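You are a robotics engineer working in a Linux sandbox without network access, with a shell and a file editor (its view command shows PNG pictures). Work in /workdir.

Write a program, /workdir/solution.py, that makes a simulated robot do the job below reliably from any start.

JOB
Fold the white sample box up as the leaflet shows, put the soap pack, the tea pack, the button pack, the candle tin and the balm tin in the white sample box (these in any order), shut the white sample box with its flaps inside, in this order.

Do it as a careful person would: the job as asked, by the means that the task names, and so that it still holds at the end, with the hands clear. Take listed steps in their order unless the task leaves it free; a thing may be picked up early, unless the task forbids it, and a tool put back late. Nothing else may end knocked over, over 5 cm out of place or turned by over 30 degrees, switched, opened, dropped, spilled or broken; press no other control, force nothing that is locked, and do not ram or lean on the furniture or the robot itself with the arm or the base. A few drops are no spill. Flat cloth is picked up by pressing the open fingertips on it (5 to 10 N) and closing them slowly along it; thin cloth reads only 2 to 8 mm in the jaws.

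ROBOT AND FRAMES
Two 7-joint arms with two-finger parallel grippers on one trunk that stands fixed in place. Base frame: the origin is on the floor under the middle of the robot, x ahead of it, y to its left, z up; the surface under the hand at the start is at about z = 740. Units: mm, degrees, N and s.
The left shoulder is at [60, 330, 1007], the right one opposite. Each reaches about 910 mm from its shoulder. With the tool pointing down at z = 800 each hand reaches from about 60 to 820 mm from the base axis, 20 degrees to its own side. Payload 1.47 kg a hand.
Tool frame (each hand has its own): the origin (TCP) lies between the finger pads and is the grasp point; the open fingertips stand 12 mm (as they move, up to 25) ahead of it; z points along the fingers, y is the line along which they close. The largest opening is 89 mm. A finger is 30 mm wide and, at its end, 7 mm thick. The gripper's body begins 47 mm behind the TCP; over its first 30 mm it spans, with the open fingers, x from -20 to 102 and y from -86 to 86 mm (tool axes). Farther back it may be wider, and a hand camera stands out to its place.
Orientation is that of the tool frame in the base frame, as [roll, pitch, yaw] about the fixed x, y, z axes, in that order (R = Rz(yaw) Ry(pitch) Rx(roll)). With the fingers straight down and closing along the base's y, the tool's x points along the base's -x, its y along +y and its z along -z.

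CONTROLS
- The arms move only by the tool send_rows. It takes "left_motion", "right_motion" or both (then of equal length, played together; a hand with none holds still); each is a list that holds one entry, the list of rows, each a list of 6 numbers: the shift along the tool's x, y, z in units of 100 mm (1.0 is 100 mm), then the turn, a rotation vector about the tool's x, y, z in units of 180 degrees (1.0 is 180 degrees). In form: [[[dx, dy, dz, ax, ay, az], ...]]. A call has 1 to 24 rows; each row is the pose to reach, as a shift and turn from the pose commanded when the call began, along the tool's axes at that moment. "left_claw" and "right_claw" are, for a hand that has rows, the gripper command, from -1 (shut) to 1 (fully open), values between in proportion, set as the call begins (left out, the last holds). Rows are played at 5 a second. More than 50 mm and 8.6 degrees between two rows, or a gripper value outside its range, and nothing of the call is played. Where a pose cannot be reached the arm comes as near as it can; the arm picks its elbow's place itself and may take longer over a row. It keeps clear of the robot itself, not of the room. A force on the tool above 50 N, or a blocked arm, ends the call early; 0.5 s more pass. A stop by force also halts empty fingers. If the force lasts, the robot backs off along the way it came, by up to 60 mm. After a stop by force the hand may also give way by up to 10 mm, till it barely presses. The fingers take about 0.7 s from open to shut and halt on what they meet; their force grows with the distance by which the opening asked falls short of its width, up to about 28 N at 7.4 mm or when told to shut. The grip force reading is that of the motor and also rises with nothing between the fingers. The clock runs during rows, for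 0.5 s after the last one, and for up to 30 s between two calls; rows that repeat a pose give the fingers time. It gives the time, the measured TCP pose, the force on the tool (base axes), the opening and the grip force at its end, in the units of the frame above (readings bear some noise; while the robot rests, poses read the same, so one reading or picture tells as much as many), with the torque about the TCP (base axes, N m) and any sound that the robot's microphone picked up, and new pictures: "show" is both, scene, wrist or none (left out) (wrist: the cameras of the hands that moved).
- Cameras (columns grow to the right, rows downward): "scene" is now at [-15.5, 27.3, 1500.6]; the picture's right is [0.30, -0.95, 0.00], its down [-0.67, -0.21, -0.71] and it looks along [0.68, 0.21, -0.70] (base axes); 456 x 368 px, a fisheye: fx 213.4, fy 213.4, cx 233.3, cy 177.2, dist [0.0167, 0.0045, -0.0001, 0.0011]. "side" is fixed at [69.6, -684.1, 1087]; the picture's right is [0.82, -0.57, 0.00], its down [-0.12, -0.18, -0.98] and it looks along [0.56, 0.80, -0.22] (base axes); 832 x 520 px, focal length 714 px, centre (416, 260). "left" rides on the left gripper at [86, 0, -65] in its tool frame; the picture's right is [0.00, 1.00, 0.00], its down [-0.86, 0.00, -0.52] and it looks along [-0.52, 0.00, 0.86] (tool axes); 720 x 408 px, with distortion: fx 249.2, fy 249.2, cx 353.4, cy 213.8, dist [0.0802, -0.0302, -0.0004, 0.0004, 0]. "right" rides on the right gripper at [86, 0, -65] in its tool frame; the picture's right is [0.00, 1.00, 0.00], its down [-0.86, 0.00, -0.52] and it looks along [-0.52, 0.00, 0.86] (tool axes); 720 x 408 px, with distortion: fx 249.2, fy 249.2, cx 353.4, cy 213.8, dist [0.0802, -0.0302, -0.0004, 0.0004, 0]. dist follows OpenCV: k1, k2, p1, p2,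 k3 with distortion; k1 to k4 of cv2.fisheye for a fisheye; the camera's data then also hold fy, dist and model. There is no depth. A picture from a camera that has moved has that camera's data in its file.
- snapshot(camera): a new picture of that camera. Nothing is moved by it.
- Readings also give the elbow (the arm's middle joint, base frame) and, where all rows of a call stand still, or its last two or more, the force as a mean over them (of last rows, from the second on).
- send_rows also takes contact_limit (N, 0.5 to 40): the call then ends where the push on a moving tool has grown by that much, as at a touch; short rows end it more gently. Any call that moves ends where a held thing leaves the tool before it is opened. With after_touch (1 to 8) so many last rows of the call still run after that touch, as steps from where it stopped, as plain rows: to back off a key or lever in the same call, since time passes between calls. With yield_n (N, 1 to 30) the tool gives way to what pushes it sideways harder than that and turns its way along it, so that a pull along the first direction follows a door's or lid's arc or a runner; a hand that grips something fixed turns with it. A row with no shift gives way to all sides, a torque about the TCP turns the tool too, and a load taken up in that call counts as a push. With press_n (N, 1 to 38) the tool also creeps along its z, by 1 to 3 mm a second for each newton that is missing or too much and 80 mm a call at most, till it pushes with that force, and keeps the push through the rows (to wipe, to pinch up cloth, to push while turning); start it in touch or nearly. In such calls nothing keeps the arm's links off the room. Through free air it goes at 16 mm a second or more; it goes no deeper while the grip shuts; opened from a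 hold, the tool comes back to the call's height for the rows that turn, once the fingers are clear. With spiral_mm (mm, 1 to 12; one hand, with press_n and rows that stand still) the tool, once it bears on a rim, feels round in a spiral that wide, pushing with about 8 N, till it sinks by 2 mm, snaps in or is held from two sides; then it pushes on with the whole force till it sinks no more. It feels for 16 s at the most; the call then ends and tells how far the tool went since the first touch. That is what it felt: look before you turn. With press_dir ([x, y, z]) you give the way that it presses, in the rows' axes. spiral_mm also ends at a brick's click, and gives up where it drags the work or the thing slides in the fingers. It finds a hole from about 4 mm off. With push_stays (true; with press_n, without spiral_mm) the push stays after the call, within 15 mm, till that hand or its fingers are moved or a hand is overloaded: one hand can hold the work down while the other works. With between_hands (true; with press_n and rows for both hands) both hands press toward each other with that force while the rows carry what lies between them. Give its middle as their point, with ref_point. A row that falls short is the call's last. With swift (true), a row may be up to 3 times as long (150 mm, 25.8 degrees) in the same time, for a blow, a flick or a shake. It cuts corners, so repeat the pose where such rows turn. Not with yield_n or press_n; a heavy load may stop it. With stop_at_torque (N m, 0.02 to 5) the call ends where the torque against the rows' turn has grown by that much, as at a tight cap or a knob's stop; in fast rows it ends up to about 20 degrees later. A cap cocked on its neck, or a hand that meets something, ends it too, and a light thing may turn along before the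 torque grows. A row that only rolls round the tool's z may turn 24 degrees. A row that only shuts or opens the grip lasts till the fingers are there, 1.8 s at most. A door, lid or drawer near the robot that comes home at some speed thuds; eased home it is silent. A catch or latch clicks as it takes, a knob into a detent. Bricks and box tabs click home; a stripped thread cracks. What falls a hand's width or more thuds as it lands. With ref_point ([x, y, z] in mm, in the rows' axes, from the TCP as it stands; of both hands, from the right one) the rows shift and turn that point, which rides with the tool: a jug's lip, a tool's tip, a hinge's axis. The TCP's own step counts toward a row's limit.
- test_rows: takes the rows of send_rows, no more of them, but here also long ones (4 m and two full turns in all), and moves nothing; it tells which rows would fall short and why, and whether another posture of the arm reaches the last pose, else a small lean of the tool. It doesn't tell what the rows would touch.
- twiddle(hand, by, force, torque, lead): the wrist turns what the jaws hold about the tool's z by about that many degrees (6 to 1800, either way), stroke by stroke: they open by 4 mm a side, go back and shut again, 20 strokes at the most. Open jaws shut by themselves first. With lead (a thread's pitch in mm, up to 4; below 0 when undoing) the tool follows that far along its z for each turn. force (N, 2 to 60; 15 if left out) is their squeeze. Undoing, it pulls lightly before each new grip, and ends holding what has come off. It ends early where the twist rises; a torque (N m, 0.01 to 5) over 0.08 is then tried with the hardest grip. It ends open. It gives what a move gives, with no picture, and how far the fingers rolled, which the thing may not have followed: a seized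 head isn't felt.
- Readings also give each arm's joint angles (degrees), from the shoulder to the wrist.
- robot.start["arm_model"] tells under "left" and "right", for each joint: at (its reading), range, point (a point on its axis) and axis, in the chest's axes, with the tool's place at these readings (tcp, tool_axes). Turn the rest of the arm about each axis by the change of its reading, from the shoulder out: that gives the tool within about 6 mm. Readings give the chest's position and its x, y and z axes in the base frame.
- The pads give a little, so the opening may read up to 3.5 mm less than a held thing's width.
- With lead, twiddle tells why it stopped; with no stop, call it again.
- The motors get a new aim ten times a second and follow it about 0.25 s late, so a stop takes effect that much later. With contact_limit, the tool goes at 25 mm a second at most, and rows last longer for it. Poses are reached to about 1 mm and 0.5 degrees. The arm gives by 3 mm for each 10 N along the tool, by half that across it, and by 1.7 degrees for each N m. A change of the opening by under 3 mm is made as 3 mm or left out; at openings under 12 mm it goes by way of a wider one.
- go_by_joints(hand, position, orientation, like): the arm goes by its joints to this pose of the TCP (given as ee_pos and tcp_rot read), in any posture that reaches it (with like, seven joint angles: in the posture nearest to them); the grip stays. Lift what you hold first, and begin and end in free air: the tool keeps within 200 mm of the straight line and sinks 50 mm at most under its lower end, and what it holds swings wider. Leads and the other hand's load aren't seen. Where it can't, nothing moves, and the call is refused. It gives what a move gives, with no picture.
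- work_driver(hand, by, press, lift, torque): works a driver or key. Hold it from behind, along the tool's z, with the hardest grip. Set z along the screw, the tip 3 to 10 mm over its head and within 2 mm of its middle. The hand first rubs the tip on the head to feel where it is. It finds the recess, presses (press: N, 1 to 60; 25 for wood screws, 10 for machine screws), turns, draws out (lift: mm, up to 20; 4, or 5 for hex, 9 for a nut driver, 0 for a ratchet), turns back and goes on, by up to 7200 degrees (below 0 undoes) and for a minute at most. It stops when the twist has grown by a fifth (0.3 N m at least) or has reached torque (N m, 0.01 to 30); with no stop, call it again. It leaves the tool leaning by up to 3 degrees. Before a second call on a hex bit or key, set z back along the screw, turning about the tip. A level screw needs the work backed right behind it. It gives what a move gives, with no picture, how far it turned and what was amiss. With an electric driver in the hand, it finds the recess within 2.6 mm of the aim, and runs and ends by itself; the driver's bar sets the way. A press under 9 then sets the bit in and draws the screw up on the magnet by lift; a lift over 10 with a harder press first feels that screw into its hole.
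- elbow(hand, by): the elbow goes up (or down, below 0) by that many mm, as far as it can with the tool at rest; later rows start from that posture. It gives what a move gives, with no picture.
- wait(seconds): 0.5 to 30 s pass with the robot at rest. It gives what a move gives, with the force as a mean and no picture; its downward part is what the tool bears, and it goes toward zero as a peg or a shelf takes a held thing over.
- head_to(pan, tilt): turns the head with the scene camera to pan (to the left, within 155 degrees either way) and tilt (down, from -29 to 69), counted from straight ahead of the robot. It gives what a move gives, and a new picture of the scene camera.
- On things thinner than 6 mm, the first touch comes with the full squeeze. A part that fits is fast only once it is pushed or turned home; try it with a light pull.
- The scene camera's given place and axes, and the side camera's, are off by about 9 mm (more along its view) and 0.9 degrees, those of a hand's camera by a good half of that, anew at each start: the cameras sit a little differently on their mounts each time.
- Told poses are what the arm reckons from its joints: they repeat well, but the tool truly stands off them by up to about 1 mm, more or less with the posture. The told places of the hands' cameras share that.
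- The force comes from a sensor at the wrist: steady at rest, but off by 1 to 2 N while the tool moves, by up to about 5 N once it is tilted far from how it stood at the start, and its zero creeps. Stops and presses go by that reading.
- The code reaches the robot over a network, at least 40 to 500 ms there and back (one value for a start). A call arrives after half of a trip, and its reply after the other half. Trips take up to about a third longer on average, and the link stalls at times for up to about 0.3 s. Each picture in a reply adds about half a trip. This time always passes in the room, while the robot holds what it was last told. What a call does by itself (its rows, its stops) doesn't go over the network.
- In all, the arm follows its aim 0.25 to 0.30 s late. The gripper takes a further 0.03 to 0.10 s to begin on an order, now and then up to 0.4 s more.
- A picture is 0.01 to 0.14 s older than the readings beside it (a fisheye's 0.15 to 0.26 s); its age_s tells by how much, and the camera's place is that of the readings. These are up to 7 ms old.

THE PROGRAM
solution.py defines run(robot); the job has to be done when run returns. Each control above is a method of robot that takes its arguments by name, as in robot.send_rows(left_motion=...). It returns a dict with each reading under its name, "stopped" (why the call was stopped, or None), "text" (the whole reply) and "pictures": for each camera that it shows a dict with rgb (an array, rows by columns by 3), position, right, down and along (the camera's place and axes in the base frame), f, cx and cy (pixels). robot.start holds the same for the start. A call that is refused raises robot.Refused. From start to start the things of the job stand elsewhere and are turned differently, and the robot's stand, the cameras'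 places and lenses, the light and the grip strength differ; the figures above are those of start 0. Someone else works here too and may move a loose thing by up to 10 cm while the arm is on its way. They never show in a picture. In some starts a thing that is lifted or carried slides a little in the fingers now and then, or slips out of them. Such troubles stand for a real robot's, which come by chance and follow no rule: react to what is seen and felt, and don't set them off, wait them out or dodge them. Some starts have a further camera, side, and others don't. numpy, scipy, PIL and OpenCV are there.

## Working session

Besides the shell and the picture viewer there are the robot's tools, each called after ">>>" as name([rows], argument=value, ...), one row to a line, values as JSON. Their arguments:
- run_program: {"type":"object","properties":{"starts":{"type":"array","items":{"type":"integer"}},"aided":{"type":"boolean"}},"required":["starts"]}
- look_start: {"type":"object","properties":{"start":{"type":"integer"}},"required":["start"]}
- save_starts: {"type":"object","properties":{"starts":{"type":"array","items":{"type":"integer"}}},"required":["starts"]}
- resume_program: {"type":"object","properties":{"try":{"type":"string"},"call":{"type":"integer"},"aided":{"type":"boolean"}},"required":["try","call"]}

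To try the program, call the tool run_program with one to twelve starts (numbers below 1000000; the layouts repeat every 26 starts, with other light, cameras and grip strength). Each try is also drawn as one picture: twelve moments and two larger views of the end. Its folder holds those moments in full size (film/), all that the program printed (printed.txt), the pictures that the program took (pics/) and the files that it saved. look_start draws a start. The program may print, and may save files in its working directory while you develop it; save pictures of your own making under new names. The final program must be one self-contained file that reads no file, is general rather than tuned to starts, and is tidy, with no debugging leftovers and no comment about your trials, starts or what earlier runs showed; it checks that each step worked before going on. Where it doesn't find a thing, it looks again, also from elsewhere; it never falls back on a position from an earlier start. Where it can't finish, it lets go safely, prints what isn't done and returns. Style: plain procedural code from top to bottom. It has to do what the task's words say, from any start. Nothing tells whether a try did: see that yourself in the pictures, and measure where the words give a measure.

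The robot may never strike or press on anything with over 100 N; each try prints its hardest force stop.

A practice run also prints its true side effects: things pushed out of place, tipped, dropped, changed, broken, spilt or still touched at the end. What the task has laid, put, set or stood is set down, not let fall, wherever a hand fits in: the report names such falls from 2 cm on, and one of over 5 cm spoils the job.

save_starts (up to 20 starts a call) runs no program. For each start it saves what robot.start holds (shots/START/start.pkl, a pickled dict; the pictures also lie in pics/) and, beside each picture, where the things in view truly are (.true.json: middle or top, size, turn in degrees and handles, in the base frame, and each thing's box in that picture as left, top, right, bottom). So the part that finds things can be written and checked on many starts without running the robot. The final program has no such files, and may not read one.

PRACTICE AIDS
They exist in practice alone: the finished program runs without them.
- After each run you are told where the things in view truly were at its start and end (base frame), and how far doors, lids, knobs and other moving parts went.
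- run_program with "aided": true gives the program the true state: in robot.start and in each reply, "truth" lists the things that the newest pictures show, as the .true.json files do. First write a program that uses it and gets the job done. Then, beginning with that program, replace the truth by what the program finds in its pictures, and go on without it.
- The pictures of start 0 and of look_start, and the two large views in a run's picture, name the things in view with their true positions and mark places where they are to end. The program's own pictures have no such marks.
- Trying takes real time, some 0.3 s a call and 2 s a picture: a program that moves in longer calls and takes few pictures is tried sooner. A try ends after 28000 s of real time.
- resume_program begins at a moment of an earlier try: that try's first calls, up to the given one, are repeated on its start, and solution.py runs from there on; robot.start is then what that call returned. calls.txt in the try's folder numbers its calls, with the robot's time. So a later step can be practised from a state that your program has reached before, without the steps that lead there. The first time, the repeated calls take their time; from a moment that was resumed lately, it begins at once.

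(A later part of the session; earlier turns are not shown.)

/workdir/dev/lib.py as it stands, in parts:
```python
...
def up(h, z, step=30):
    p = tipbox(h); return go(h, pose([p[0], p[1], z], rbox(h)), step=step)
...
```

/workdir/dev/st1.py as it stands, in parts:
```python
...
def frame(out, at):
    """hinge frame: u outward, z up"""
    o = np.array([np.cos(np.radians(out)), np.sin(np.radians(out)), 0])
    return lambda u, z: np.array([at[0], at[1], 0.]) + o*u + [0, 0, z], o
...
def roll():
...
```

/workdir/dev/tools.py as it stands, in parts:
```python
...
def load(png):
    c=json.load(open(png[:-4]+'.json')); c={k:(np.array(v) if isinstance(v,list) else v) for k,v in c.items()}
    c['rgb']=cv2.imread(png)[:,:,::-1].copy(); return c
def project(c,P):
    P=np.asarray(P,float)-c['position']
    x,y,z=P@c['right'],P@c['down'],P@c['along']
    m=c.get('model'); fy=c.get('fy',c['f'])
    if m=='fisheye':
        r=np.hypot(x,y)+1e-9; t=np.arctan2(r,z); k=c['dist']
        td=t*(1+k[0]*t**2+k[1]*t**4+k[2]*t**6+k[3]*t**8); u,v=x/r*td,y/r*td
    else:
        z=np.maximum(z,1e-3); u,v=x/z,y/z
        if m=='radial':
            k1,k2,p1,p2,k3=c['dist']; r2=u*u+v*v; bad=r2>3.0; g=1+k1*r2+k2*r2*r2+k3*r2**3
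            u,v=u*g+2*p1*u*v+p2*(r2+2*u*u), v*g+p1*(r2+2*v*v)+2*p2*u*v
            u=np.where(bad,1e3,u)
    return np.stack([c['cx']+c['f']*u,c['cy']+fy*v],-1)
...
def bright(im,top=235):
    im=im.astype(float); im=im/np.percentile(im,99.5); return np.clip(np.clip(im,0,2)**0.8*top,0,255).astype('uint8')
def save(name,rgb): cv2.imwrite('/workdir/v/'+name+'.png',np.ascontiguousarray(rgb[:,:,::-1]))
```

View /workdir/v/o.png

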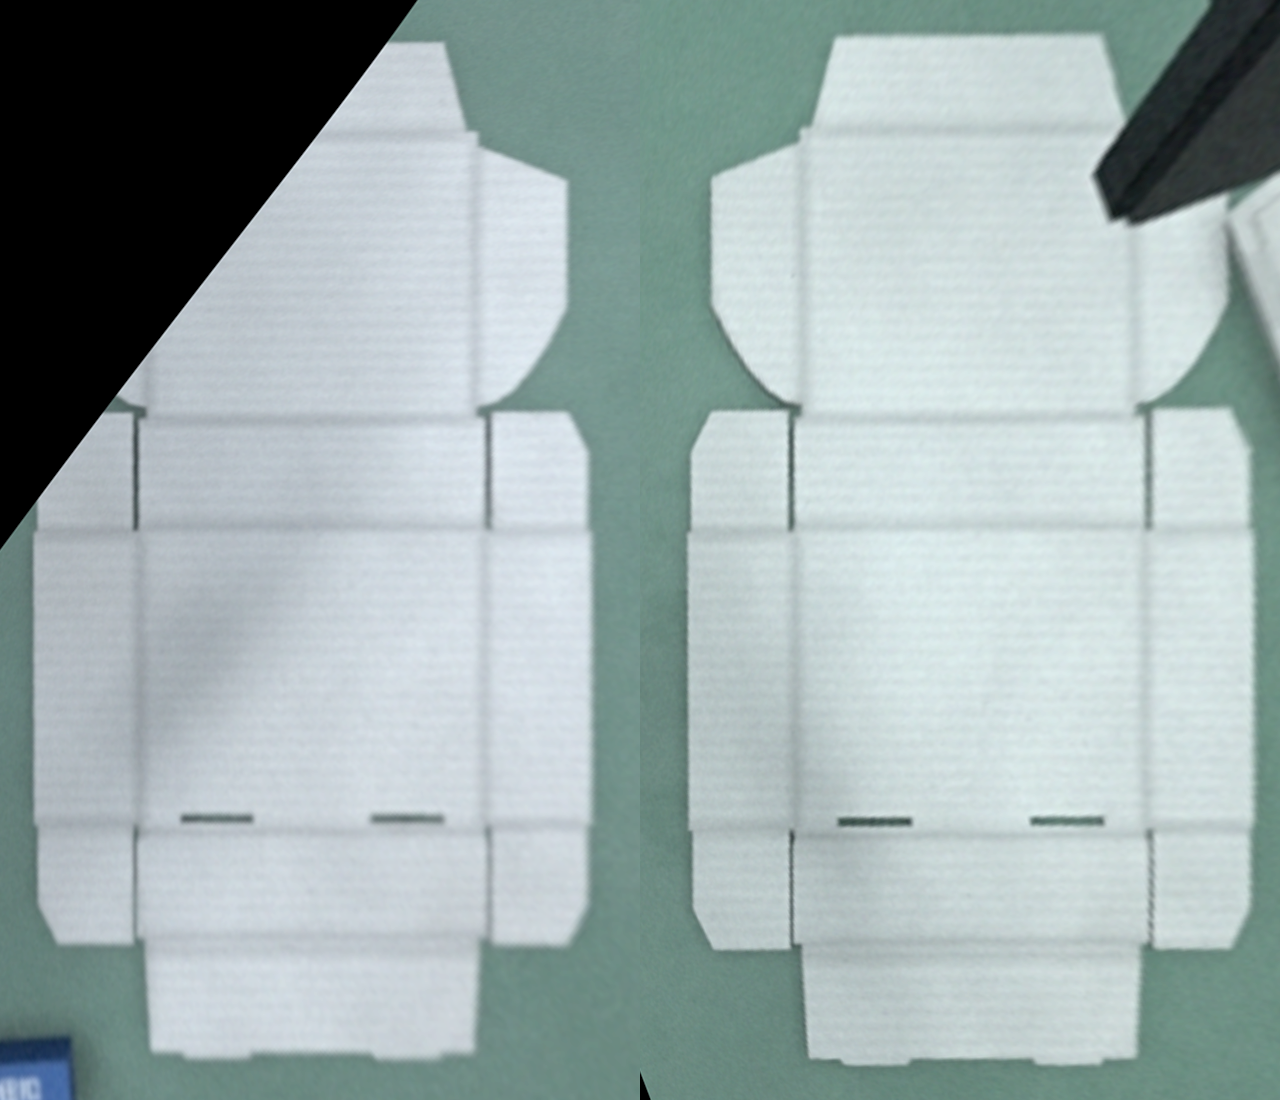

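```bash
cd /workdir/dev; ls ../runs/026_start4/pics | grep right.png | tr '\n' ' '; cat > m3.py <<'EOF'
from tools import *
import glob
fs=sorted(glob.glob('../runs/026_start4/pics/*right.png'))
c=load(fs[2])
c['position']=np.array([86,0,-65.]); c['right']=np.array([0,1.,0]); c['down']=np.array([-.856,0,-.517]); c['along']=np.array([-.517,0,.856])
ys=np.arange(-90,90,.2); zs=np.arange(-60,35,.2); Y,Z=np.meshgrid(ys,zs)
uv=project(c,np.stack([np.full_like(Y,15),Y,Z],-1)).astype('float32')
o=cv2.remap(c['rgb'],uv[...,0],uv[...,1],cv2.INTER_CUBIC); o=(np.clip(o/140.,0,1)**.55*255).astype('uint8')
for y in range(-80,81,10): cv2.line(o,(int((y+90)*5),0),(int((y+90)*5),8),(255,0,0)); cv2.putText(o,str(y),(int((y+90)*5)-8,20),0,.35,(255,0,0))
for z in range(-50,31,10): cv2.line(o,(0,int((z+60)*5)),(900,int((z+60)*5)),(255,255,0)); cv2.putText(o,str(z),(2,int((z+60)*5)),0,.35,(255,0,0))
raw=np.zeros((408,900,3),'uint8'); raw[:,:720]=bright(c['rgb'])
save('o',np.vstack([o,raw])); print(fs[2])
EOF
python3 m3.py
```

```text
153_right.png 156_right.png 158_right.png 160_right.png 162_right.png 164_right.png 168_right.png 171_right.png 173_right.png 175_right.png 178_right.png 180_right.png 182_right.png 184_right.png 186_right.png 188_right.png 190_right.png 193_right.png ../runs/026_start4/pics/158_right.png
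```

View /workdir/v/o.png

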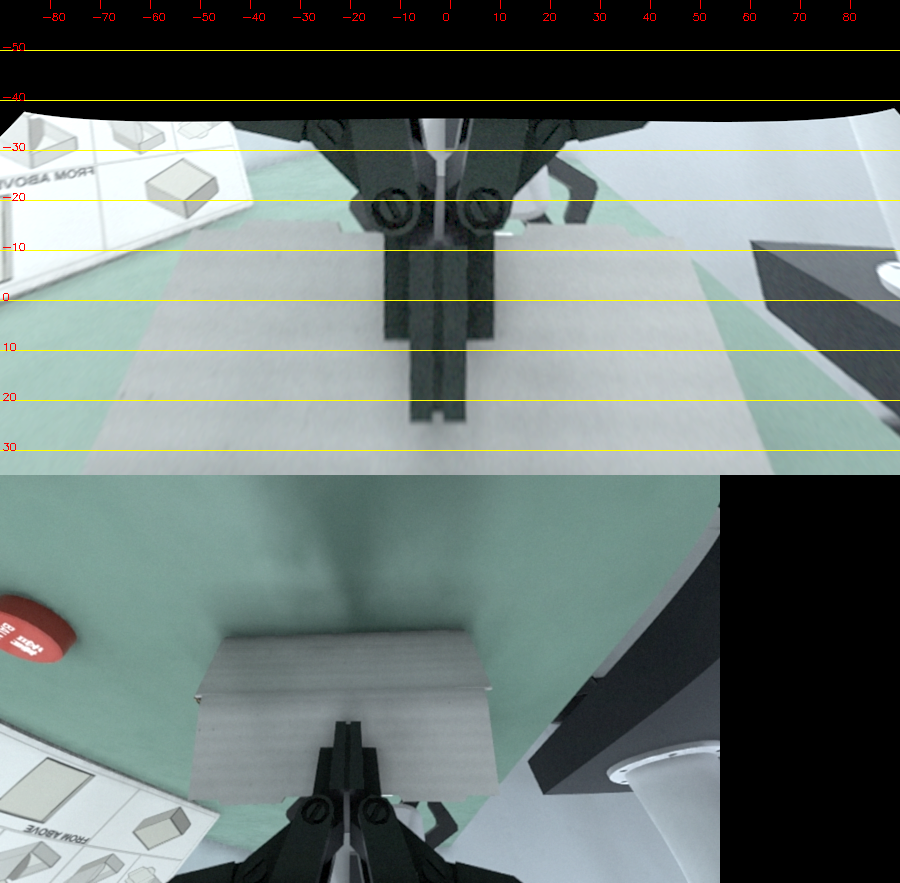

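```bash
cd /workdir/dev; cat > m4.py <<'EOF'
from tools import *
np.set_printoptions(precision=2,suppress=True,linewidth=200)
names=['soap pack','tea pack','button pack','candle tin','balm tin']
rows={n:[] for n in names+['card','table']}; crops=[]; sizes=set()
for s in range(26):
  for cam in ('left','right','scene'):
    t=json.load(open(f'../shots/{s}/pics/000_{cam}.true.json')); t=t if isinstance(t,list) else t.get('things'); T={x['name']:x for x in t}
    c=load(f'../shots/{s}/pics/000_{cam}.png')
    im=cv2.GaussianBlur(c['rgb'].astype('float32'),(0,0),1)+2; lg=np.log(im); ch=np.dstack([lg[...,0]-lg[...,1],lg[...,2]-lg[...,1],lg[...,1]])
    g=(ch[...,0]<-.15)&(ch[...,1]<.05)&(im[...,1]>25); tab=np.median(ch[g],0); rows['table'].append(np.r_[tab,ch[g].std(0)])
    if 'white sample box' in T:
        uv=project(c,T['white sample box']['centre']).astype(int)
        if 0<uv[1]<im.shape[0]-3: rows['card'].append(ch[uv[1],uv[0]]-tab)
    for n in names:
        if n in T:
            sizes.add((n,tuple(T[n]['size'])))
            l,tp,r,b=T[n]['box']
            if cam!='scene' and r-l>22:
                p=ch[tp+(b-tp)//4:b-(b-tp)//4,l+(r-l)//4:r-(r-l)//4].reshape(-1,3); rows[n].append(np.median(p,0)-tab)
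            if cam=='right' and s<14:
                cx,cy=(l+r)//2,(tp+b)//2; cr=cv2.getRectSubPix(c['rgb'],(64,64),(cx,cy)); crops.append(cv2.resize(np.clip(cr*(110/np.exp(tab[2])),0,255).astype('uint8'),None,fx=2,fy=2,interpolation=cv2.INTER_CUBIC))
for n,v in rows.items(): v=np.array(v); print(n,len(v),'\n',np.percentile(v,[2,15,50,85,98],axis=0).T)
print(sizes)
crops=crops[:60]
while len(crops)%10: crops.append(crops[0]*0)
save('o',np.vstack([np.hstack(crops[i:i+10]) for i in range(0,len(crops),10)]))
EOF
python3 m4.py
```

```text
Traceback (most recent call last):
  File "/workdir/dev/m4.py", line 13, in <module>
    if 0<uv[1]<im.shape[0]-3: rows['card'].append(ch[uv[1],uv[0]]-tab)
                                                  ~~^^^^^^^^^^^^^
IndexError: index 249553 is out of bounds for axis 1 with size 720
```

View /workdir/v/o.png

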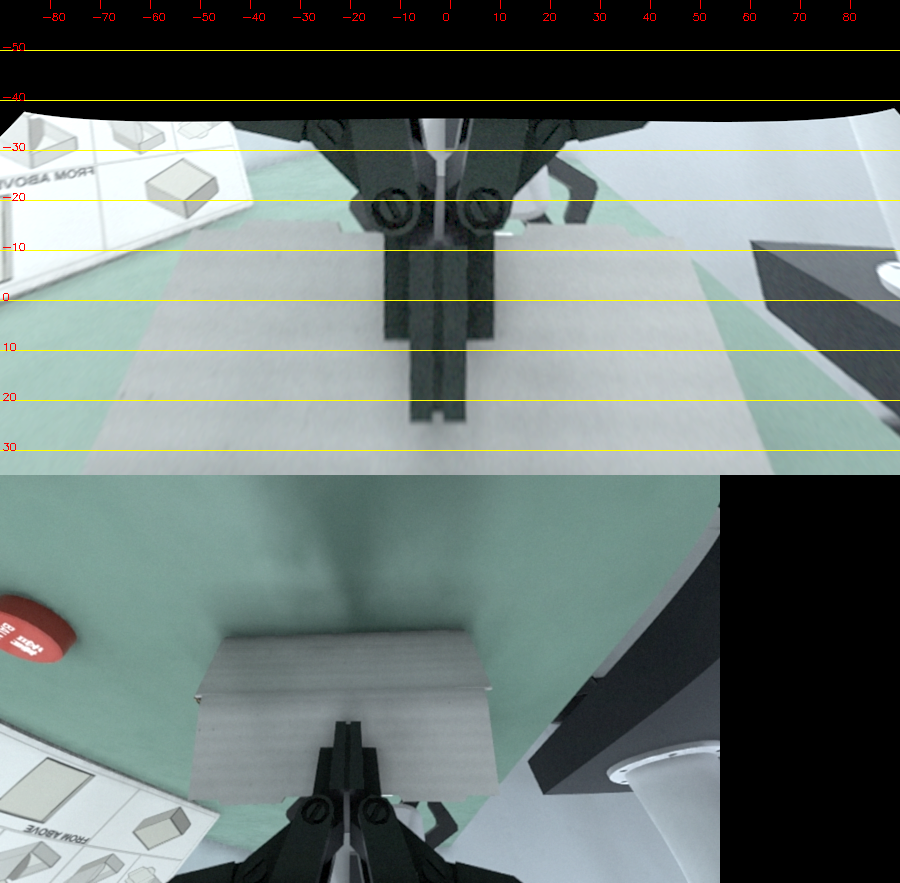

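```bash
cd /workdir/dev; sed -i 's/if 0<uv\[1\]<im.shape\[0\]-3:/if 0<uv[1]<im.shape[0]-3 and 0<uv[0]<im.shape[1]:/' m4.py; python3 m4.py
```

```text
Traceback (most recent call last):
  File "/workdir/dev/m4.py", line 17, in <module>
    l,tp,r,b=T[n]['box']
             ~~~~^^^^^^^
KeyError: 'box'
```

View /workdir/v/o.png

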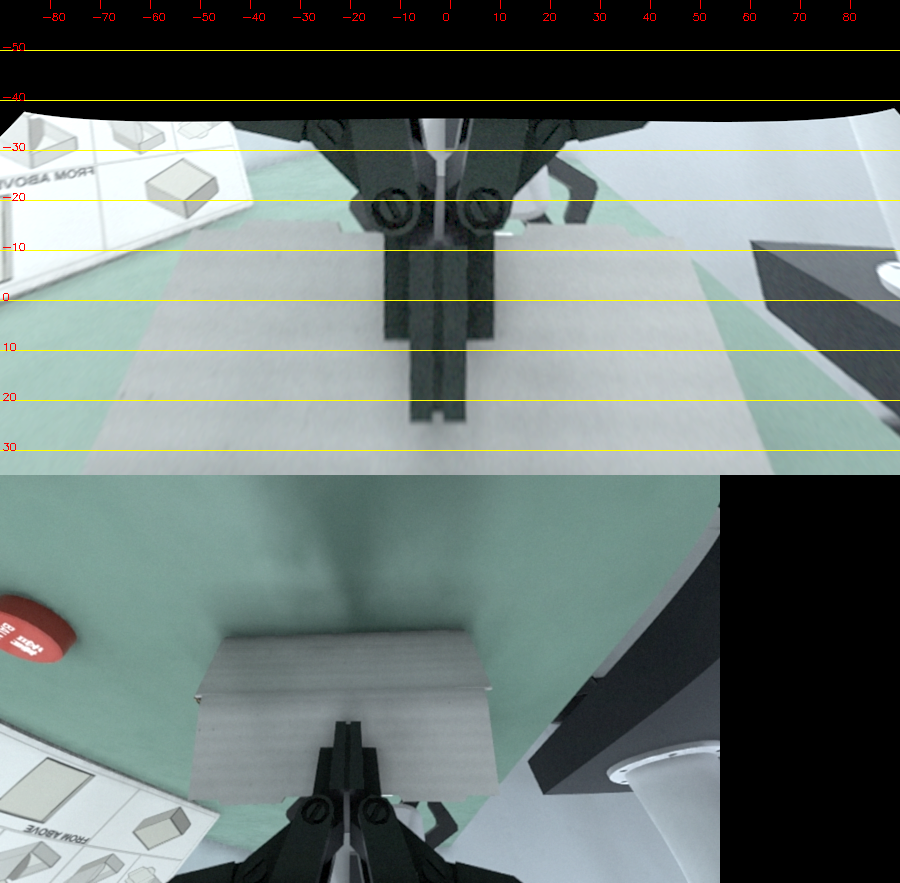

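```bash
cd /workdir/dev; sed -i "s/        if n in T:/        if n in T and 'box' in T[n]:/" m4.py; python3 m4.py
```

```text
soap pack 49 
 [[ 0.25  0.52  0.55  0.58  0.62]
 [ 0.15  0.17  0.18  0.19  0.2 ]
 [-1.38  0.12  0.19  0.26  0.36]]
tea pack 50 
 [[nan nan nan nan nan]
 [nan nan nan nan nan]
 [nan nan nan nan nan]]
button pack 48 
 [[nan nan nan nan nan]
 [nan nan nan nan nan]
 [nan nan nan nan nan]]
candle tin 43 
 [[ 0.39  0.42  0.44  0.46  0.46]
 [-0.87 -0.8  -0.74 -0.62 -0.36]
 [ 0.21  0.24  0.31  0.37  0.44]]
balm tin 49 
 [[ 0.64  0.82  0.94  1.07  1.13]
 [-0.    0.01  0.03  0.06  0.09]
 [-0.85 -0.57 -0.35 -0.16  0.04]]
card 72 
 [[0.23 0.24 0.24 0.25 0.26]
 [0.09 0.09 0.1  0.1  0.11]
 [0.49 0.53 0.59 0.61 0.64]]
table 78 
 [[-0.34 -0.33 -0.31 -0.28 -0.26]
 [-0.11 -0.1  -0.08 -0.06 -0.04]
 [ 4.08  4.17  4.24  4.34  4.46]
 [ 0.03  0.03  0.04  0.05  0.08]
 [ 0.02  0.02  0.03  0.03  0.05]
 [ 0.08  0.09  0.13  0.18  0.21]]
{('soap pack', (62.0, 40.0, 18.0)), ('tea pack', (56.0, 44.0, 18.0)), ('balm tin', (45.0, 45.0, 18.0)), ('candle tin', (45.0, 45.0, 18.0)), ('button pack', (50.0, 36.0, 17.0))}
numpy/_core/fromnumeric.py:3860: RuntimeWarning: Mean of empty slice.
  return _methods._mean(a, axis=axis, dtype=dtype,
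numpy/_core/_methods.py:136: RuntimeWarning: invalid value encountered in divide
  ret = um.true_divide(
```

```bash
cd /workdir/dev; sed -i "s/np.percentile(v,/np.nanpercentile(v,/" m4.py; python3 m4.py 2>/dev/null | sed -n 5,12p
```

```text
tea pack 50 
 [[-0.28 -0.26 -0.16 -0.07  0.01]
 [-0.25 -0.23 -0.18 -0.12  0.  ]
 [-0.17 -0.13 -0.04  0.09  0.18]]
button pack 48 
 [[-0.2  -0.18 -0.1  -0.02  0.01]
 [ 0.4   0.44  0.5   0.56  0.58]
 [-1.18 -0.35 -0.23 -0.08 -0.02]]
```

View /workdir/v/o.png

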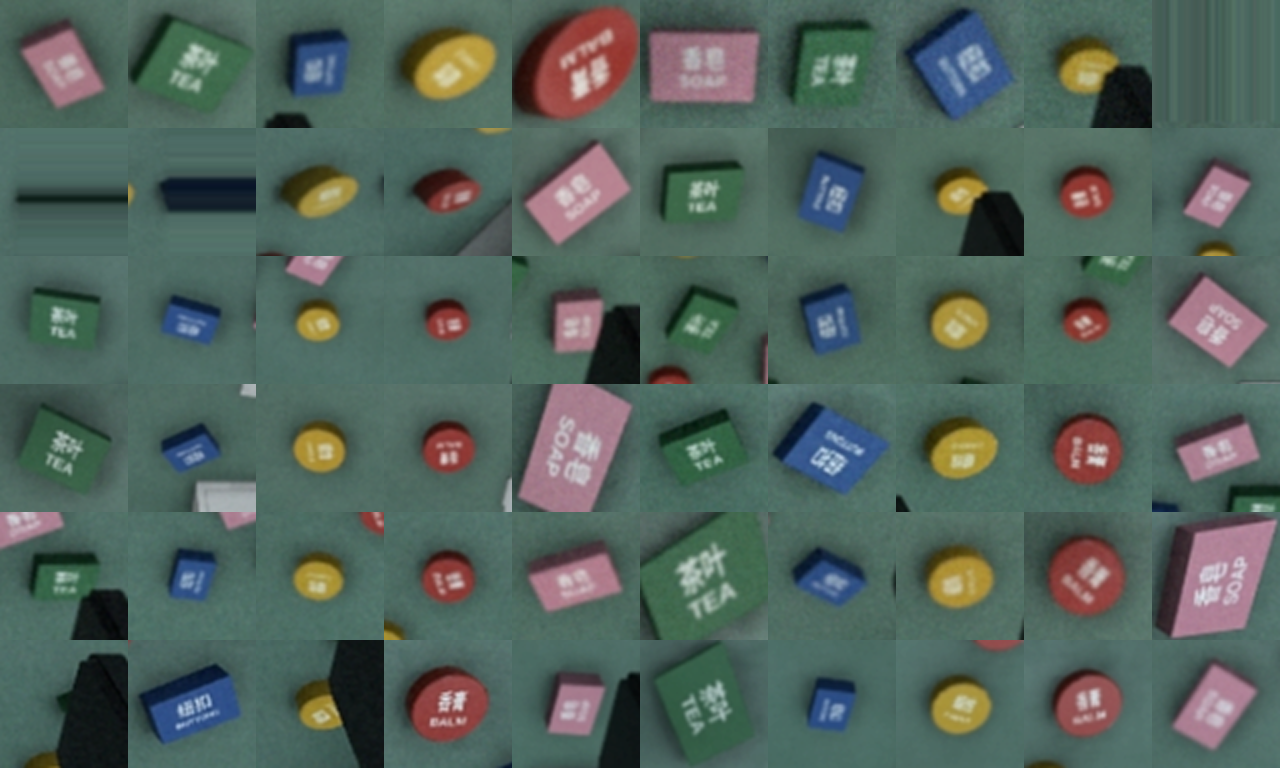

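```bash
mkdir -p /workdir/src; cd /workdir/src; cat > a_head.py <<'EOF'
"""Fold the sample box, pack the five things into it and shut it.

Units are mm, degrees and N. The box frame has its origin on the table under the middle of the box's
floor, +y toward the lid and +z up.
"""
import cv2
import numpy as np
from scipy.optimize import least_squares
from scipy.spatial.transform import Rotation

L, R = 'left', 'right'
UP = np.array([0.0, 0.0, 1.0])
CARD = 2.6

# The things to pack: length, width, height; colour as log(red/green), log(blue/green) less the table's;
# place in the box and the way that the thing's length lies there.
THINGS = {
    'soap pack': dict(size=(62, 40, 18), tint=(0.58, 0.19), place=(-37, -23), lies=90),
    'tea pack': dict(size=(56, 44, 18), tint=(-0.27, -0.24), place=(35, -23), lies=90),
    'button pack': dict(size=(50, 36, 17), tint=(-0.20, 0.56), place=(-1, -22), lies=0),
    'candle tin': dict(size=(45, 45, 18), tint=(0.45, -0.80), place=(-33, 37), lies=90),
    'balm tin': dict(size=(45, 45, 18), tint=(1.10, 0.05), place=(33, 37), lies=90),
}
CARD_TINT = (0.24, 0.10)


def both_sides(points):
    return points + [(-x, y) for x, y in reversed(points)]


# The panels as they lie flat: parent, a point of the hinge, the way the panel leads from it, outline.
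PANELS = {
    'floor': (None, (0, 0), 0, both_sides([(86.5, -76.5), (86.5, 76.5)])),
    'front': ('floor', (0, -76.5), -90, both_sides([(87, -129.7), (87, -76.5)])),
    'rim': ('front', (0, -129.7), -90, both_sides([(84, -136.4), (84, -129.7)])),
    'inner': ('rim', (0, -136.4), -90, both_sides([(81, -186), (84, -136.4)])),
    'back': ('floor', (0, 76.5), 90, both_sides([(87, 76.5), (87, 129.6)])),
    'lid': ('back', (0, 129.6), 90, both_sides([(83, 129.6), (83, 272.7)])),
    'flap': ('lid', (0, 272.7), 90, both_sides([(77, 272.7), (66, 319)])),
}
for sx in (-1, 1):
    PANELS['side', sx] = ('floor', (86.5 * sx, 0), 90 - 90 * sx,
                          [(x * sx, y) for x, y in ((86.5, -73.2), (139.8, -73.2), (139.8, 73.2), (86.5, 73.2))])
    PANELS['wing', sx] = ('lid', (82 * sx, 215), 90 - 90 * sx,
                          [(x * sx, y) for x, y in ((82, 135), (100, 144), (114, 160), (128, 186), (128, 249),
                                                    (82, 267))])
    for sy in (-1, 1):
        PANELS['ear', sx, sy] = (('side', sx), (113 * sx, 73.2 * sy), 90 * sy,
                                 [(x * sx, y * sy) for x, y in ((89, 73.2), (138.5, 73.2), (138.5, 113),
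                                                                (128.5, 133.2), (89, 133.2))])
for sx in (-1, 1):
    PANELS['tab', sx] = ('inner', (0, -186), -90,
                         [(x * sx, y) for x, y in ((30, -186), (66, -186), (64, -188.5), (32, -188.5))])

S = {}


class Trouble(Exception):
    """A step could not be done."""


# ---------------------------------------------------------------- geometry

def about(axis, degrees):
    axis = np.array(axis, float)
    return Rotation.from_rotvec(axis / np.linalg.norm(axis) * np.radians(degrees)).as_matrix()


def toward(heading):
    return np.array([np.cos(np.radians(heading)), np.sin(np.radians(heading)), 0.0])


def wrapped(degrees, period=360):
    return (degrees + period / 2) % period - period / 2


def placed(points, where):
    """Points given in the frame of a thing that stands at where = (x, y, yaw), in the base frame."""
    return np.asarray(points, float) @ about(UP, where[2]).T + [where[0], where[1], S['table']]


def panel_frames(folds):
    """For each panel the turn and shift that take it from lying flat to its place in the box frame."""
    frames = {}
    for name, (parent, hinge, out, _) in PANELS.items():
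        turn, shift = frames.get(parent, (np.eye(3), np.zeros(3)))
        fold = about(np.cross(toward(out), UP), folds.get(name, 0))
        hinge = np.array([*hinge, CARD / 2])
        frames[name] = turn @ fold, shift + turn @ (hinge - fold @ hinge)
    return frames


def panel_corners(name, frames, height=CARD / 2):
    turn, shift = frames[name]
    return np.array([(x, y, height) for x, y in PANELS[name][3]]) @ turn.T + shift

EOF
cat > b_see.py <<'EOF'

# ---------------------------------------------------------------- pictures

def project(pic, points, correction=None):
    """Pixels of base-frame points. The correction is the camera's true shift and turn in its own axes."""
    correction = S['mount'][pic['camera']] if correction is None else correction
    axes = np.array([pic['right'], pic['down'], pic['along']], float).T
    seen = (np.asarray(points, float) - pic['position']) @ axes - correction[:3]
    seen = seen @ Rotation.from_rotvec(np.radians(correction[3:])).as_matrix()
    x, y, z = seen[..., 0], seen[..., 1], seen[..., 2]
    k = list(pic.get('dist', [])) + [0.0] * 5
    if pic.get('model') == 'fisheye':
        radius = np.hypot(x, y) + 1e-9
        t = np.arctan2(radius, z)
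        t = t * (1 + k[0] * t ** 2 + k[1] * t ** 4 + k[2] * t ** 6 + k[3] * t ** 8)
        u, v = x / radius * t, y / radius * t
    else:
        u, v = x / np.maximum(z, 1), y / np.maximum(z, 1)
        r2 = np.minimum(u * u + v * v, 3)
        gain = 1 + k[0] * r2 + k[1] * r2 ** 2 + k[4] * r2 ** 3
        u, v = (u * gain + 2 * k[2] * u * v + k[3] * (r2 + 2 * u * u),
                v * gain + 2 * k[3] * u * v + k[2] * (r2 + 2 * v * v))
    pixels = np.stack([pic['cx'] + pic['f'] * u, pic['cy'] + pic.get('fy', pic['f']) * v], -1)
    return np.clip(pixels, -5000, 5000)


def sample(image, pixels):
    """The image's values at an array of pixels; zero outside it."""
    grid = np.asarray(pixels, np.float32)
    rows = grid if grid.ndim == 3 else grid[None]
    values = cv2.remap(image, rows[..., 0].copy(), rows[..., 1].copy(), cv2.INTER_LINEAR)
    return values if grid.ndim == 3 else values[0]


def sorted_colours(pic, camera):
    """The picture with maps of its tint, of the green table and of white card added."""
    rgb = cv2.GaussianBlur(np.asarray(pic['rgb'], np.float32), (0, 0), 0.9) + 2
    logs = np.log(rgb)
    tint, light = logs[..., [0, 2]] - logs[..., 1:2], logs[..., 1]
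    green = (tint[..., 0] < -0.18) & (np.abs(tint[..., 1] + 0.08) < 0.13) & (light > 3)
    table_tint = np.median(tint[green], axis=0) if green.mean() > 0.02 else np.array([-0.31, -0.08])
    light = light - (np.median(light[green]) if green.mean() > 0.02 else 4.2)
    tint = tint - table_tint
    table = (np.linalg.norm(tint, axis=-1) < 0.13) & (light > -0.9)
    card = (np.linalg.norm(tint - CARD_TINT, axis=-1) < 0.13) & (light > -0.6)
    whiteness = rgb[..., 0] - np.exp(table_tint[0]) * rgb[..., 1]
    return dict(pic, camera=camera, position=np.array(pic['position'], float), tint=tint, light=light,
                table=table.astype(np.float32), card=card.astype(np.float32),
                whiteness=whiteness.astype(np.float32))


def table_grid(step):
    xs, ys = np.arange(100, 1000, step), np.arange(-750, 800, step)
    return np.stack(np.meshgrid(xs, ys, [S['table']], indexing='ij'), -1)[:, :, 0]


def box_mask(pic, where, folds):
    frames = panel_frames(folds)
    mask = np.zeros(pic['table'].shape, np.uint8)
    for name in PANELS:
        corners = np.vstack([panel_corners(name, frames, height) for height in (0, CARD)])
        pixels = project(pic, placed(corners, where))
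        cv2.fillConvexPoly(mask, cv2.convexHull(np.round(pixels * 8).astype(np.int32)), 1, shift=3)
    return mask.astype(np.float32)


def box_edges(pic, where, folds, names, reach):
    """Where the picture shows the named panels' outline against the table, within reach pixels.

    Gives the outline's points in the box frame, the pixels found for them, the outline's normals in the
    picture, and the number of points whose edge is not hidden by something else.
    """
    frames = panel_frames(folds)
    eye = about(UP, -where[2]) @ (pic['position'] - placed([0, 0, 0], where))
    points, alongs, middles = [], [], []
    for name in names:
        corners, face = panel_corners(name, frames), frames[name][0] @ UP
        middle = corners.mean(axis=0)
        for a, b in zip(corners, np.roll(corners, 1, axis=0)):
            length = np.linalg.norm(b - a)
            along = (b - a) / length
            outward = np.cross(along, face) * np.sign(np.cross(along, face) @ (a - middle))
            for s in np.arange(4, length - 3, 4):
                point = a + along * s
                points.append(point - face * CARD / 2 * np.sign((eye - point) @ face * ((eye - point) @ outward)))
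                alongs.append(along)
                middles.append(middle)
    points = np.array(points)
    pixels, ahead, inside = (project(pic, placed(p, where)) for p in (points, points + alongs, middles))
    normals = (ahead - pixels)[:, ::-1] * [1, -1]
    normals /= np.linalg.norm(normals, axis=1, keepdims=True) + 1e-9
    normals *= np.sign(np.sum(normals * (pixels - inside), axis=1, keepdims=True))
    mask = box_mask(pic, where, folds)
    height, width = mask.shape
    free = np.all([sample(mask, pixels + normals * d) < 0.3 for d in (2.5, 5)], axis=0)
    free &= np.all((pixels > 6) & (pixels < [width - 7, height - 7]), axis=1)
    if not free.any():
        return np.zeros((0, 3)), np.zeros((0, 2)), np.zeros((0, 2)), 0
    points, pixels, normals = points[free], pixels[free], normals[free]
    steps = np.arange(-reach - 3, reach + 3.1, 0.5)
    lines = pixels[:, None] + normals[:, None] * steps[None, :, None]
    white, table, card = (sample(pic[key], lines) for key in ('whiteness', 'table', 'card'))
    drop = white[:, 4:-8] - white[:, 8:-4]
    drop = np.maximum(drop, 0) * (card[:, :-12] > 0.5) * (table[:, 12:] > 0.5)
    peak = np.argmax(drop, axis=1)[:, None]
    weights = np.maximum(drop - 0.5 * drop.max(axis=1, keepdims=True), 0)
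    weights *= np.abs(np.arange(drop.shape[1]) - peak) <= 4
    found = weights.sum(axis=1) > 0
    offsets = (weights @ steps[6:-6])[found] / weights.sum(axis=1)[found]
    in_view = np.mean(table + card, axis=1) > 0.7
    return points[found], pixels[found] + normals[found] * offsets[:, None], normals[found], int(np.sum(in_view | found))


def fit_box(pics, where, folds, names, cameras=(), reaches=(14, 6, 3)):
    """Refine the box's place, and the mounts of the named cameras. Also gives the share of edges that fit."""
    where = np.array(where, float)
    for reach in reaches:
        edges = [box_edges(pic, where, folds, names, reach) for pic in pics]
        if sum(len(edge[0]) for edge in edges) < 25:
            return where, 0.0

        def misses(values):
            mounts = dict(S['mount'], **{c: values[3 + 6 * i:9 + 6 * i] for i, c in enumerate(cameras)})
            off = [np.sum((project(pic, placed(points, values), mounts[pic['camera']]) - pixels) * normals, axis=1)
                   for pic, (points, pixels, normals, _) in zip(pics, edges)]
            priors = [mounts[c] / [4, 4, 4, 0.5, 0.5, 0.5] * 0.5 for c in cameras]
            return np.concatenate(off + priors + [(values[:3] - where) * 0.02])

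        guess = np.concatenate([where] + [S['mount'][c] for c in cameras])
        fit = least_squares(misses, guess, loss='cauchy', f_scale=reach / 4, max_nfev=25)
        where = fit.x[:3]
        for i, camera in enumerate(cameras):
            S['mount'][camera] = fit.x[3 + 6 * i:9 + 6 * i]
    count = sum(len(edge[0]) for edge in edges)
    return where, float(np.sum(np.abs(fit.fun[:count]) < 2) / sum(edge[3] for edge in edges))


def search_box(pics, folds):
    """The box's rough place, from its footprint among the white patches on the table."""
    step = 6
    grid = table_grid(step) + UP * CARD
    card, table = (np.max([sample(pic[key], project(pic, grid)) for pic in pics], axis=0) for key in ('card', 'table'))
    card = np.where(table > 0.5, 0, card)
    card, table = (np.pad(image, 40).astype(np.float32) for image in (card, table))
    frames = panel_frames(folds)
    best = (-np.inf, None)
    for yaw in range(-180, 180, 4):
        shape = np.zeros((121, 121), np.uint8)
        for name in PANELS:
            corners = panel_corners(name, frames) @ about(UP, yaw).T
            cv2.fillConvexPoly(shape, np.round(corners[:, 1::-1] / step + 60).astype(np.int32), 1)
        ring = (cv2.dilate(shape, np.ones((9, 9), np.uint8)) - shape).astype(np.float32)
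        score = (cv2.matchTemplate(card - 3 * table, shape.astype(np.float32), cv2.TM_CCORR)
                 + cv2.matchTemplate(2 * table - card, ring, cv2.TM_CCORR))
        i, j = np.unravel_index(np.argmax(score), score.shape)
        if score[i, j] > best[0]:
            best = (score[i, j], (grid[0, 0, 0] + (i + 20) * step, grid[0, 0, 1] + (j + 20) * step, yaw))
    return np.array(best[1], float)


def thing_corners(name, upright=0):
    """The corners of a thing that lies flat (0), or stands on its long (1) or short (2) edge."""
    length, width, height = THINGS[name]['size']
    if length == width:
        ring = np.array([toward(a)[:2] for a in range(0, 360, 15)]) * width / 2
    else:
        ring = np.array([(-1, -1), (1, -1), (1, 1), (-1, 1)]) * [length / 2, width / 2]
    corners = np.array([(x, y, z) for z in (-height / 2, height / 2) for x, y in ring])
    corners = corners[:, [(0, 1, 2), (0, 2, 1), (1, 2, 0)][upright]]
    return corners - UP * corners[:, 2].min()


def thing_mask(pic, name):
    tint = np.array(THINGS[name]['tint'])
    others = [(0, 0), CARD_TINT] + [thing['tint'] for other, thing in THINGS.items() if other != name]
    own = np.linalg.norm(pic['tint'] - tint, axis=-1)
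    mask = np.all([own < np.linalg.norm(pic['tint'] - other, axis=-1) for other in others], axis=0)
    mask &= (pic['light'] > -1.3) & (own < 0.45)
    return cv2.morphologyEx(mask.astype(np.uint8), cv2.MORPH_OPEN, np.ones((2, 2), np.uint8), anchor=(0, 0))
EOF
cd ../dev; cat > t1.py <<'EOF'
import sys,time,pickle,json
exec(open('../src/a_head.py').read()); exec(open('../src/b_see.py').read())
np.set_printoptions(precision=1,suppress=True,linewidth=200)
S['table']=740.; acc={}
for s in range(26):
    S['mount']={c:np.zeros(6) for c in ('left','right','scene','side')}
    st=pickle.load(open(f'../shots/{s}/start.pkl','rb')); t0=time.time()
    P={c:sorted_colours(st['pictures'][c],c) for c in ('left','right','scene')}
    t=json.load(open(f'../shots/{s}/pics/000_scene.true.json')); t=t if isinstance(t,list) else t.get('things'); b=[x for x in t if x['name']=='white sample box'][0]
    tr=np.r_[b['centre'][:2],b['yaw']]
    w=search_box(list(P.values()),{}); t1=time.time()
    w2,q=fit_box([P['left']],w,{},list(PANELS)); t2=time.time()
    w3,q3=fit_box([P['left']],w2,{},list(PANELS),cameras=('left',),reaches=(5,3))
    print(s,w-tr,w2-tr,round(q,2),w3-tr,round(q3,2),S['mount']['left'],'%.1f %.1f'%(t1-t0,t2-t1))
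    pts,px,nr,_=box_edges(P['left'],w3,{},list(PANELS),3)
    pr=project(P['left'],placed(pts,w3)); sc=np.linalg.norm(project(P['left'],placed(pts+[.7,.7,0],w3))-pr,axis=1)
    for p,d in zip(pts,np.sum((px-pr)*nr,1)/sc): acc.setdefault((round(abs(p[0])/8)*8,round(p[1]/8)*8),[]).append((d,p[2]))
out=[]
for k in sorted(acc,key=lambda k:(k[1],k[0])):
    v=np.array(acc[k]); out.append('%s %.1f/%.1f'%(k,np.median(v[v[:,1]>1,0]) if (v[:,1]>1).any() else 9,np.median(v[v[:,1]<1,0]) if (v[:,1]<1).any() else 9))
print('; '.join(out))
EOF
python3 t1.py
```

```text
0 [-3. -8.  0.] [-2.1 -3.9  0. ] 0.94 [-1.7  0.2  0. ] 0.99 [-0.  -0.6  1.1 -0.1  0.5  0.2] 0.4 0.1
1 [-3. -2. -1.] [-3.2 -2.   0.1] 1.0 [-3.1 -0.2  0. ] 1.0 [-0.  -0.  -0.  -0.   0.2  0.1] 0.4 0.1
2 [ 0. -2.  0.] [ 2.1 -1.8 -0.1] 0.96 [-0.4  1.7 -0.2] 1.0 [-0.   1.5 -2.8  0.4  0.4  0.2] 0.4 0.1
3 [-1. -1. -1.] [ 0.8  2.4 -0.8] 0.96 [ 6.7  4.5 -0.9] 0.99 [ 0.   0.5 -0.8 -0.8  0.1  0.1] 0.4 0.1
4 [  3. -13.   2.] [ 9.9 -4.  -0.5] 0.96 [ 6.6 -3.2 -0.5] 1.0 [ 0.  -0.2  0.4  0.3  0.1  0.1] 0.4 0.1
5 [7. 2. 0.] [ 9.5  4.3 -0.5] 0.63 [ 0.7 -1.2 -0.4] 1.0 [ 0.1 -1.7  3.8  0.5 -0.3 -0.1] 0.4 0.1
6 [-17.   0.  -5.] [ 2.  -0.1 -1.1] 0.79 [ 6.6 -0.3 -1.2] 1.0 [ 0.   1.3 -2.4 -0.5  0.1  0.1] 0.3 0.1
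7 [ 3. -6.  1.] [ 1.9 -3.8 -0.3] 0.84 [ 6.2  2.  -0.4] 1.0 [-0.  -0.   0.  -0.6  0.6  0.2] 0.4 0.1
8 [-4. -1. -3.] [13.7  3.2  0.9] 0.54 [-1.1  1.6  1. ] 0.95 [-0.  -1.5 12.6  0.3 -0.3 -0.2] 0.4 0.1
9 [ 2. -1.  0.] [-1.7 -0.6 -0.3] 0.98 [ 0.3  4.2 -0.2] 1.0 [-0.  -1.8  3.8 -0.2  0.6  0.2] 0.4 0.1
10 [-6. -6.  2.] [-0.4 -3.   0.6] 1.0 [1.3 2.1 0.4] 1.0 [-0.  -1.5  2.9 -0.4  0.5  0.2] 0.3 0.1
11 [-18.   0.   0.] [ 0.6  0.  -0.3] 1.0 [-0.3  0.4 -0.4] 1.0 [-0.   0.9 -1.5  0.2  0.   0. ] 0.4 0.1
12 [ 4. -1. -2.] [ 2.9  1.7 -0.5] 1.0 [ 6.2  0.7 -0.4] 0.99 [-0.  -0.3  0.5 -0.5 -0.1 -0.1] 0.4 0.1
13 [ 2. -4.  1.] [-4.4 -6.3 -0.5] 0.97 [-0.5 -2.1 -0.5] 1.0 [-0.  -1.8  3.9 -0.6  0.6  0.2] 0.3 0.1
14 [ 0.  5. -2.] [-1.1  4.  -0.9] 0.83 [-0.1  1.8 -0.9] 1.0 [ 0.  -2.   4.9 -0.1  0.1  0.1] 0.2 0.1
15 [-2. -9. -1.] [16.1 -7.3 -0.9] 0.51 [ 2.8 -0.3 -0.3] 1.0 [-0.  -1.9  5.1  0.8  0.2  0.1] 0.2 0.1
16 [-2.  2. -3.] [-6.   2.8 -0.6] 0.58 [ 1.9  5.3 -0.7] 1.0 [ -0.    1.5 -12.   -0.2   0.2   0.1] 0.2 0.1
17 [8. 5. 0.] [-1.4 -0.1  0.3] 0.96 [-2.2 -0.9  0.3] 1.0 [-0.  -1.4  2.6  0.1 -0.2 -0.1] 0.2 0.1
18 [-7. -2.  0.] [-8.   1.   0.2] 0.96 [ 2.3 -2.   0.1] 0.99 [-0.  -2.   6.1 -1.4 -0.4 -0.2] 0.2 0.1
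19 [-4.  4.  1.] [ 3.9  5.1 -0.4] 0.61 [ 6.7  5.4 -0.4] 1.0 [ 0.1  2.  -6.4 -0.   0.5  0.2] 0.2 0.1
20 [-4.  3. -1.] [ 3.3 -4.5 -0. ] 0.53 [ 8.4  3.3 -0.1] 1.0 [-0.   1.2 -2.2 -0.7  0.7  0.3] 0.3 0.1
21 [-6. -1.  0.] [ 0.3 -2.   0.7] 0.75 [1.8 0.7 0.2] 0.99 [ 0.   1.9 -4.4 -0.3  0.4  0.2] 0.3 0.1
22 [-2.  4.  0.] [ 3.8 -2.6  0.2] 0.78 [ 6.4 -2.1  0.2] 0.97 [ 0.  -2.   5.5 -0.4 -0.  -0. ] 0.2 0.1
23 [-8.  3. -2.] [ 1.2  1.4 -0.5] 1.0 [ 5.8  3.5 -0.6] 1.0 [ 0.   0.1 -0.2 -0.6  0.2  0.1] 0.3 0.1
24 [-4. -5. -3.] [ 1.7 -2.3 -0.9] 0.91 [-7.3 -3.1 -0.7] 0.99 [-0.  -0.7  1.2  0.8 -0.2 -0.1] 0.4 0.1
25 [2. 5. 0.] [-1.  -1.6  0.4] 0.99 [1.6 3.7 0.3] 1.0 [-0.   0.2 -0.4 -0.3  0.6  0.2] 0.4 0.1
(32, -192) 0.5/9.0; (40, -192) 0.6/9.0; (48, -192) 0.5/9.0; (56, -192) 0.6/9.0; (64, -192) 0.4/9.0; (0, -184) 0.2/9.0; (8, -184) 0.2/9.0; (16, -184) 0.1/9.0; (24, -184) 0.1/9.0; (32, -184) 1.7/9.0; (40, -184) 2.7/9.0; (48, -184) 2.7/9.0; (56, -184) 2.7/9.0; (64, -184) 1.4/9.0; (72, -184) 0.1/9.0; (80, -184) -0.1/0.1; (80, -176) -0.5/-0.0; (80, -168) -0.5/0.0; (80, -160) -0.4/-0.0; (80, -152) -0.5/0.1; (80, -144) -0.5/0.0; (96, -136) -0.8/9.0; (104, -136) -0.8/9.0; (112, -136) -0.8/9.0; (120, -136) -0.8/9.0; (128, -136) -0.9/9.0; (128, -128) -1.2/-0.9; (136, -128) -1.0/-0.7; (136, -120) -1.0/-0.6; (136, -112) -0.9/-0.6; (136, -104) -0.8/-0.5; (136, -96) -0.8/-0.5; (136, -88) -0.8/-0.6; (136, -80) -0.9/-0.5; (136, -64) -0.2/0.1; (136, -56) -0.2/0.2; (136, -48) -0.1/0.1; (136, -40) -0.1/0.1; (136, -32) 0.0/0.1; (136, -24) -0.0/0.2; (136, -16) 0.0/0.2; (136, -8) 0.0/0.2; (136, 0) 0.1/0.2; (136, 8) 0.1/0.2; (136, 16) 0.1/0.2; (136, 24) 0.1/0.2; (136, 32) 0.1/0.2; (136, 40) 0.1/0.2; (136, 48) 0.1/0.4; (136, 56) 0.1/0.2; (136, 64) 0.1/0.2; (136, 72) 0.2/0.3; (136, 80) -0.4/-0.3; (136, 88) -0.3/-0.3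; (136, 96) -0.3/-0.3; (136, 104) -0.2/-0.4; (136, 112) -0.3/-0.4; (136, 120) 0.0/-0.2; (128, 128) -0.1/-0.3; (136, 128) 0.0/-0.1; (80, 136) 0.3/2.7; (88, 136) 0.9/0.8; (96, 136) 0.3/0.2; (104, 136) 0.5/0.3; (112, 136) 0.4/0.3; (120, 136) 0.4/0.3; (128, 136) 0.3/0.3; (96, 144) 0.6/0.6; (104, 144) 0.1/0.0; (104, 152) 0.1/0.2; (112, 152) 0.2/0.2; (112, 160) -0.4/-0.2; (120, 168) -0.1/-0.1; (120, 176) -0.1/-0.2; (128, 176) -0.2/-0.4; (128, 184) -0.3/-0.4; (128, 192) -0.3/-0.4; (128, 200) -0.3/-0.4; (128, 208) -0.2/-0.4; (128, 216) -0.2/-0.4; (128, 224) -0.2/-0.3; (128, 232) -0.2/-0.2; (128, 240) -0.1/-0.3; (120, 248) 0.4/9.0; (128, 248) -0.1/-0.4; (104, 256) 0.5/9.0; (112, 256) 0.4/9.0; (120, 256) 0.5/9.0; (80, 264) 4.0/9.0; (88, 264) 0.6/9.0; (96, 264) 0.4/9.0; (80, 272) 0.5/0.7; (72, 280) 0.6/1.3; (80, 280) 0.9/1.6; (72, 288) 0.5/1.2; (72, 296) 0.5/0.8; (72, 304) 0.3/0.4; (64, 312) 0.0/0.1; (0, 320) -0.2/9.0; (8, 320) -0.2/9.0; (16, 320) -0.1/9.0; (24, 320) -0.1/9.0; (32, 320) -0.1/9.0; (40, 320) -0.1/9.0; (48, 320) -0.1/9.0; (56, 320) -0.1/9.0; (64, 320) 0.0/9.0
```

```bash
cd /workdir/dev; cat > t2.py <<'EOF'
import json,numpy as np
names=['soap pack','tea pack','button pack','candle tin','balm tin']
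for s in range(26):
    T={}
    for cam in ('left','right','scene'):
        t=json.load(open(f'../shots/{s}/pics/000_{cam}.true.json')); t=t if isinstance(t,list) else t.get('things'); T.update({x['name']:x for x in t})
    P=np.array([T[n]['centre'][:2] for n in names if n in T]); D=np.linalg.norm(P[:,None]-P[None],axis=2)+np.eye(len(P))*999
    out=[]
    for n in names:
        if n not in T: out.append(n+'?'); continue
        p=np.array(T[n]['centre'][:2]); dr=np.hypot(*(p-[60,-330])); dl=np.hypot(*(p-[60,330]))
        if dr>720: out.append('%s %s R%.0f L%.0f yaw-az %.0f'%(n[:4],p.astype(int),dr,dl,(T[n]['yaw']-np.degrees(np.arctan2(p[1]+330,p[0]-60))+90)%180-90))
    print(s,'min gap %.0f'%D.min(),'; '.join(out), [k for k in T if not k.startswith('white') and k not in names])
EOF
python3 t2.py; sed -n 1,200p ../runs/034_start4/calls.txt | sed -n '330,336p'
```

```text
0 min gap 128  []
1 min gap 90  []
2 min gap 98 butt [730  57] R774 L723 yaw-az 16; cand [731 -41] R731 L767 yaw-az -87; balm [840 -19] R840 L855 yaw-az 2 ['cap rail', 'long strip']
3 min gap 104 cand [724  69] R775 L713 yaw-az -71 []
4 min gap 90  []
5 min gap 84  []
6 min gap 120 butt [740 -81] R724 L795 yaw-az -77 []
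7 min gap 113 cand [718 -13] R730 L742 yaw-az 68 []
8 min gap 87  []
9 min gap 103 butt [ 798 -128] R765 L869 yaw-az 41 []
10 min gap 90 tea  [ 785 -136] R751 L862 yaw-az -70; cand [ 871 -163] R828 L949 yaw-az 29 []
11 min gap 73  []
12 min gap 90 balm [751 -89] R732 L808 yaw-az -44 []
13 min gap 96  []
14 min gap 102 cand [785 -98] R761 L842 yaw-az -80 []
15 min gap 96  []
16 min gap 107 cand [708  10] R732 L723 yaw-az 86 []
17 min gap 107 butt [744 -45] R741 L780 yaw-az 59 []
18 min gap 98 butt [763 -80] R746 L814 yaw-az -1 []
19 min gap 101 butt [856 -35] R849 L876 yaw-az -35; cand [710   9] R733 L725 yaw-az 14 []
20 min gap 94 butt [777 -21] R781 L798 yaw-az 37 []
21 min gap 87 soap [ 844 -119] R812 L903 yaw-az -20; butt [807  49] R838 L798 yaw-az 44; balm [720  42] R758 L720 yaw-az -19 []
22 min gap 88  []
23 min gap 96 butt [732 -71] R720 L783 yaw-az -38 []
24 min gap 74 balm [768 165] R864 L727 yaw-az 57 []
25 min gap 84 butt [755 -52] R749 L793 yaw-az 19 []
```

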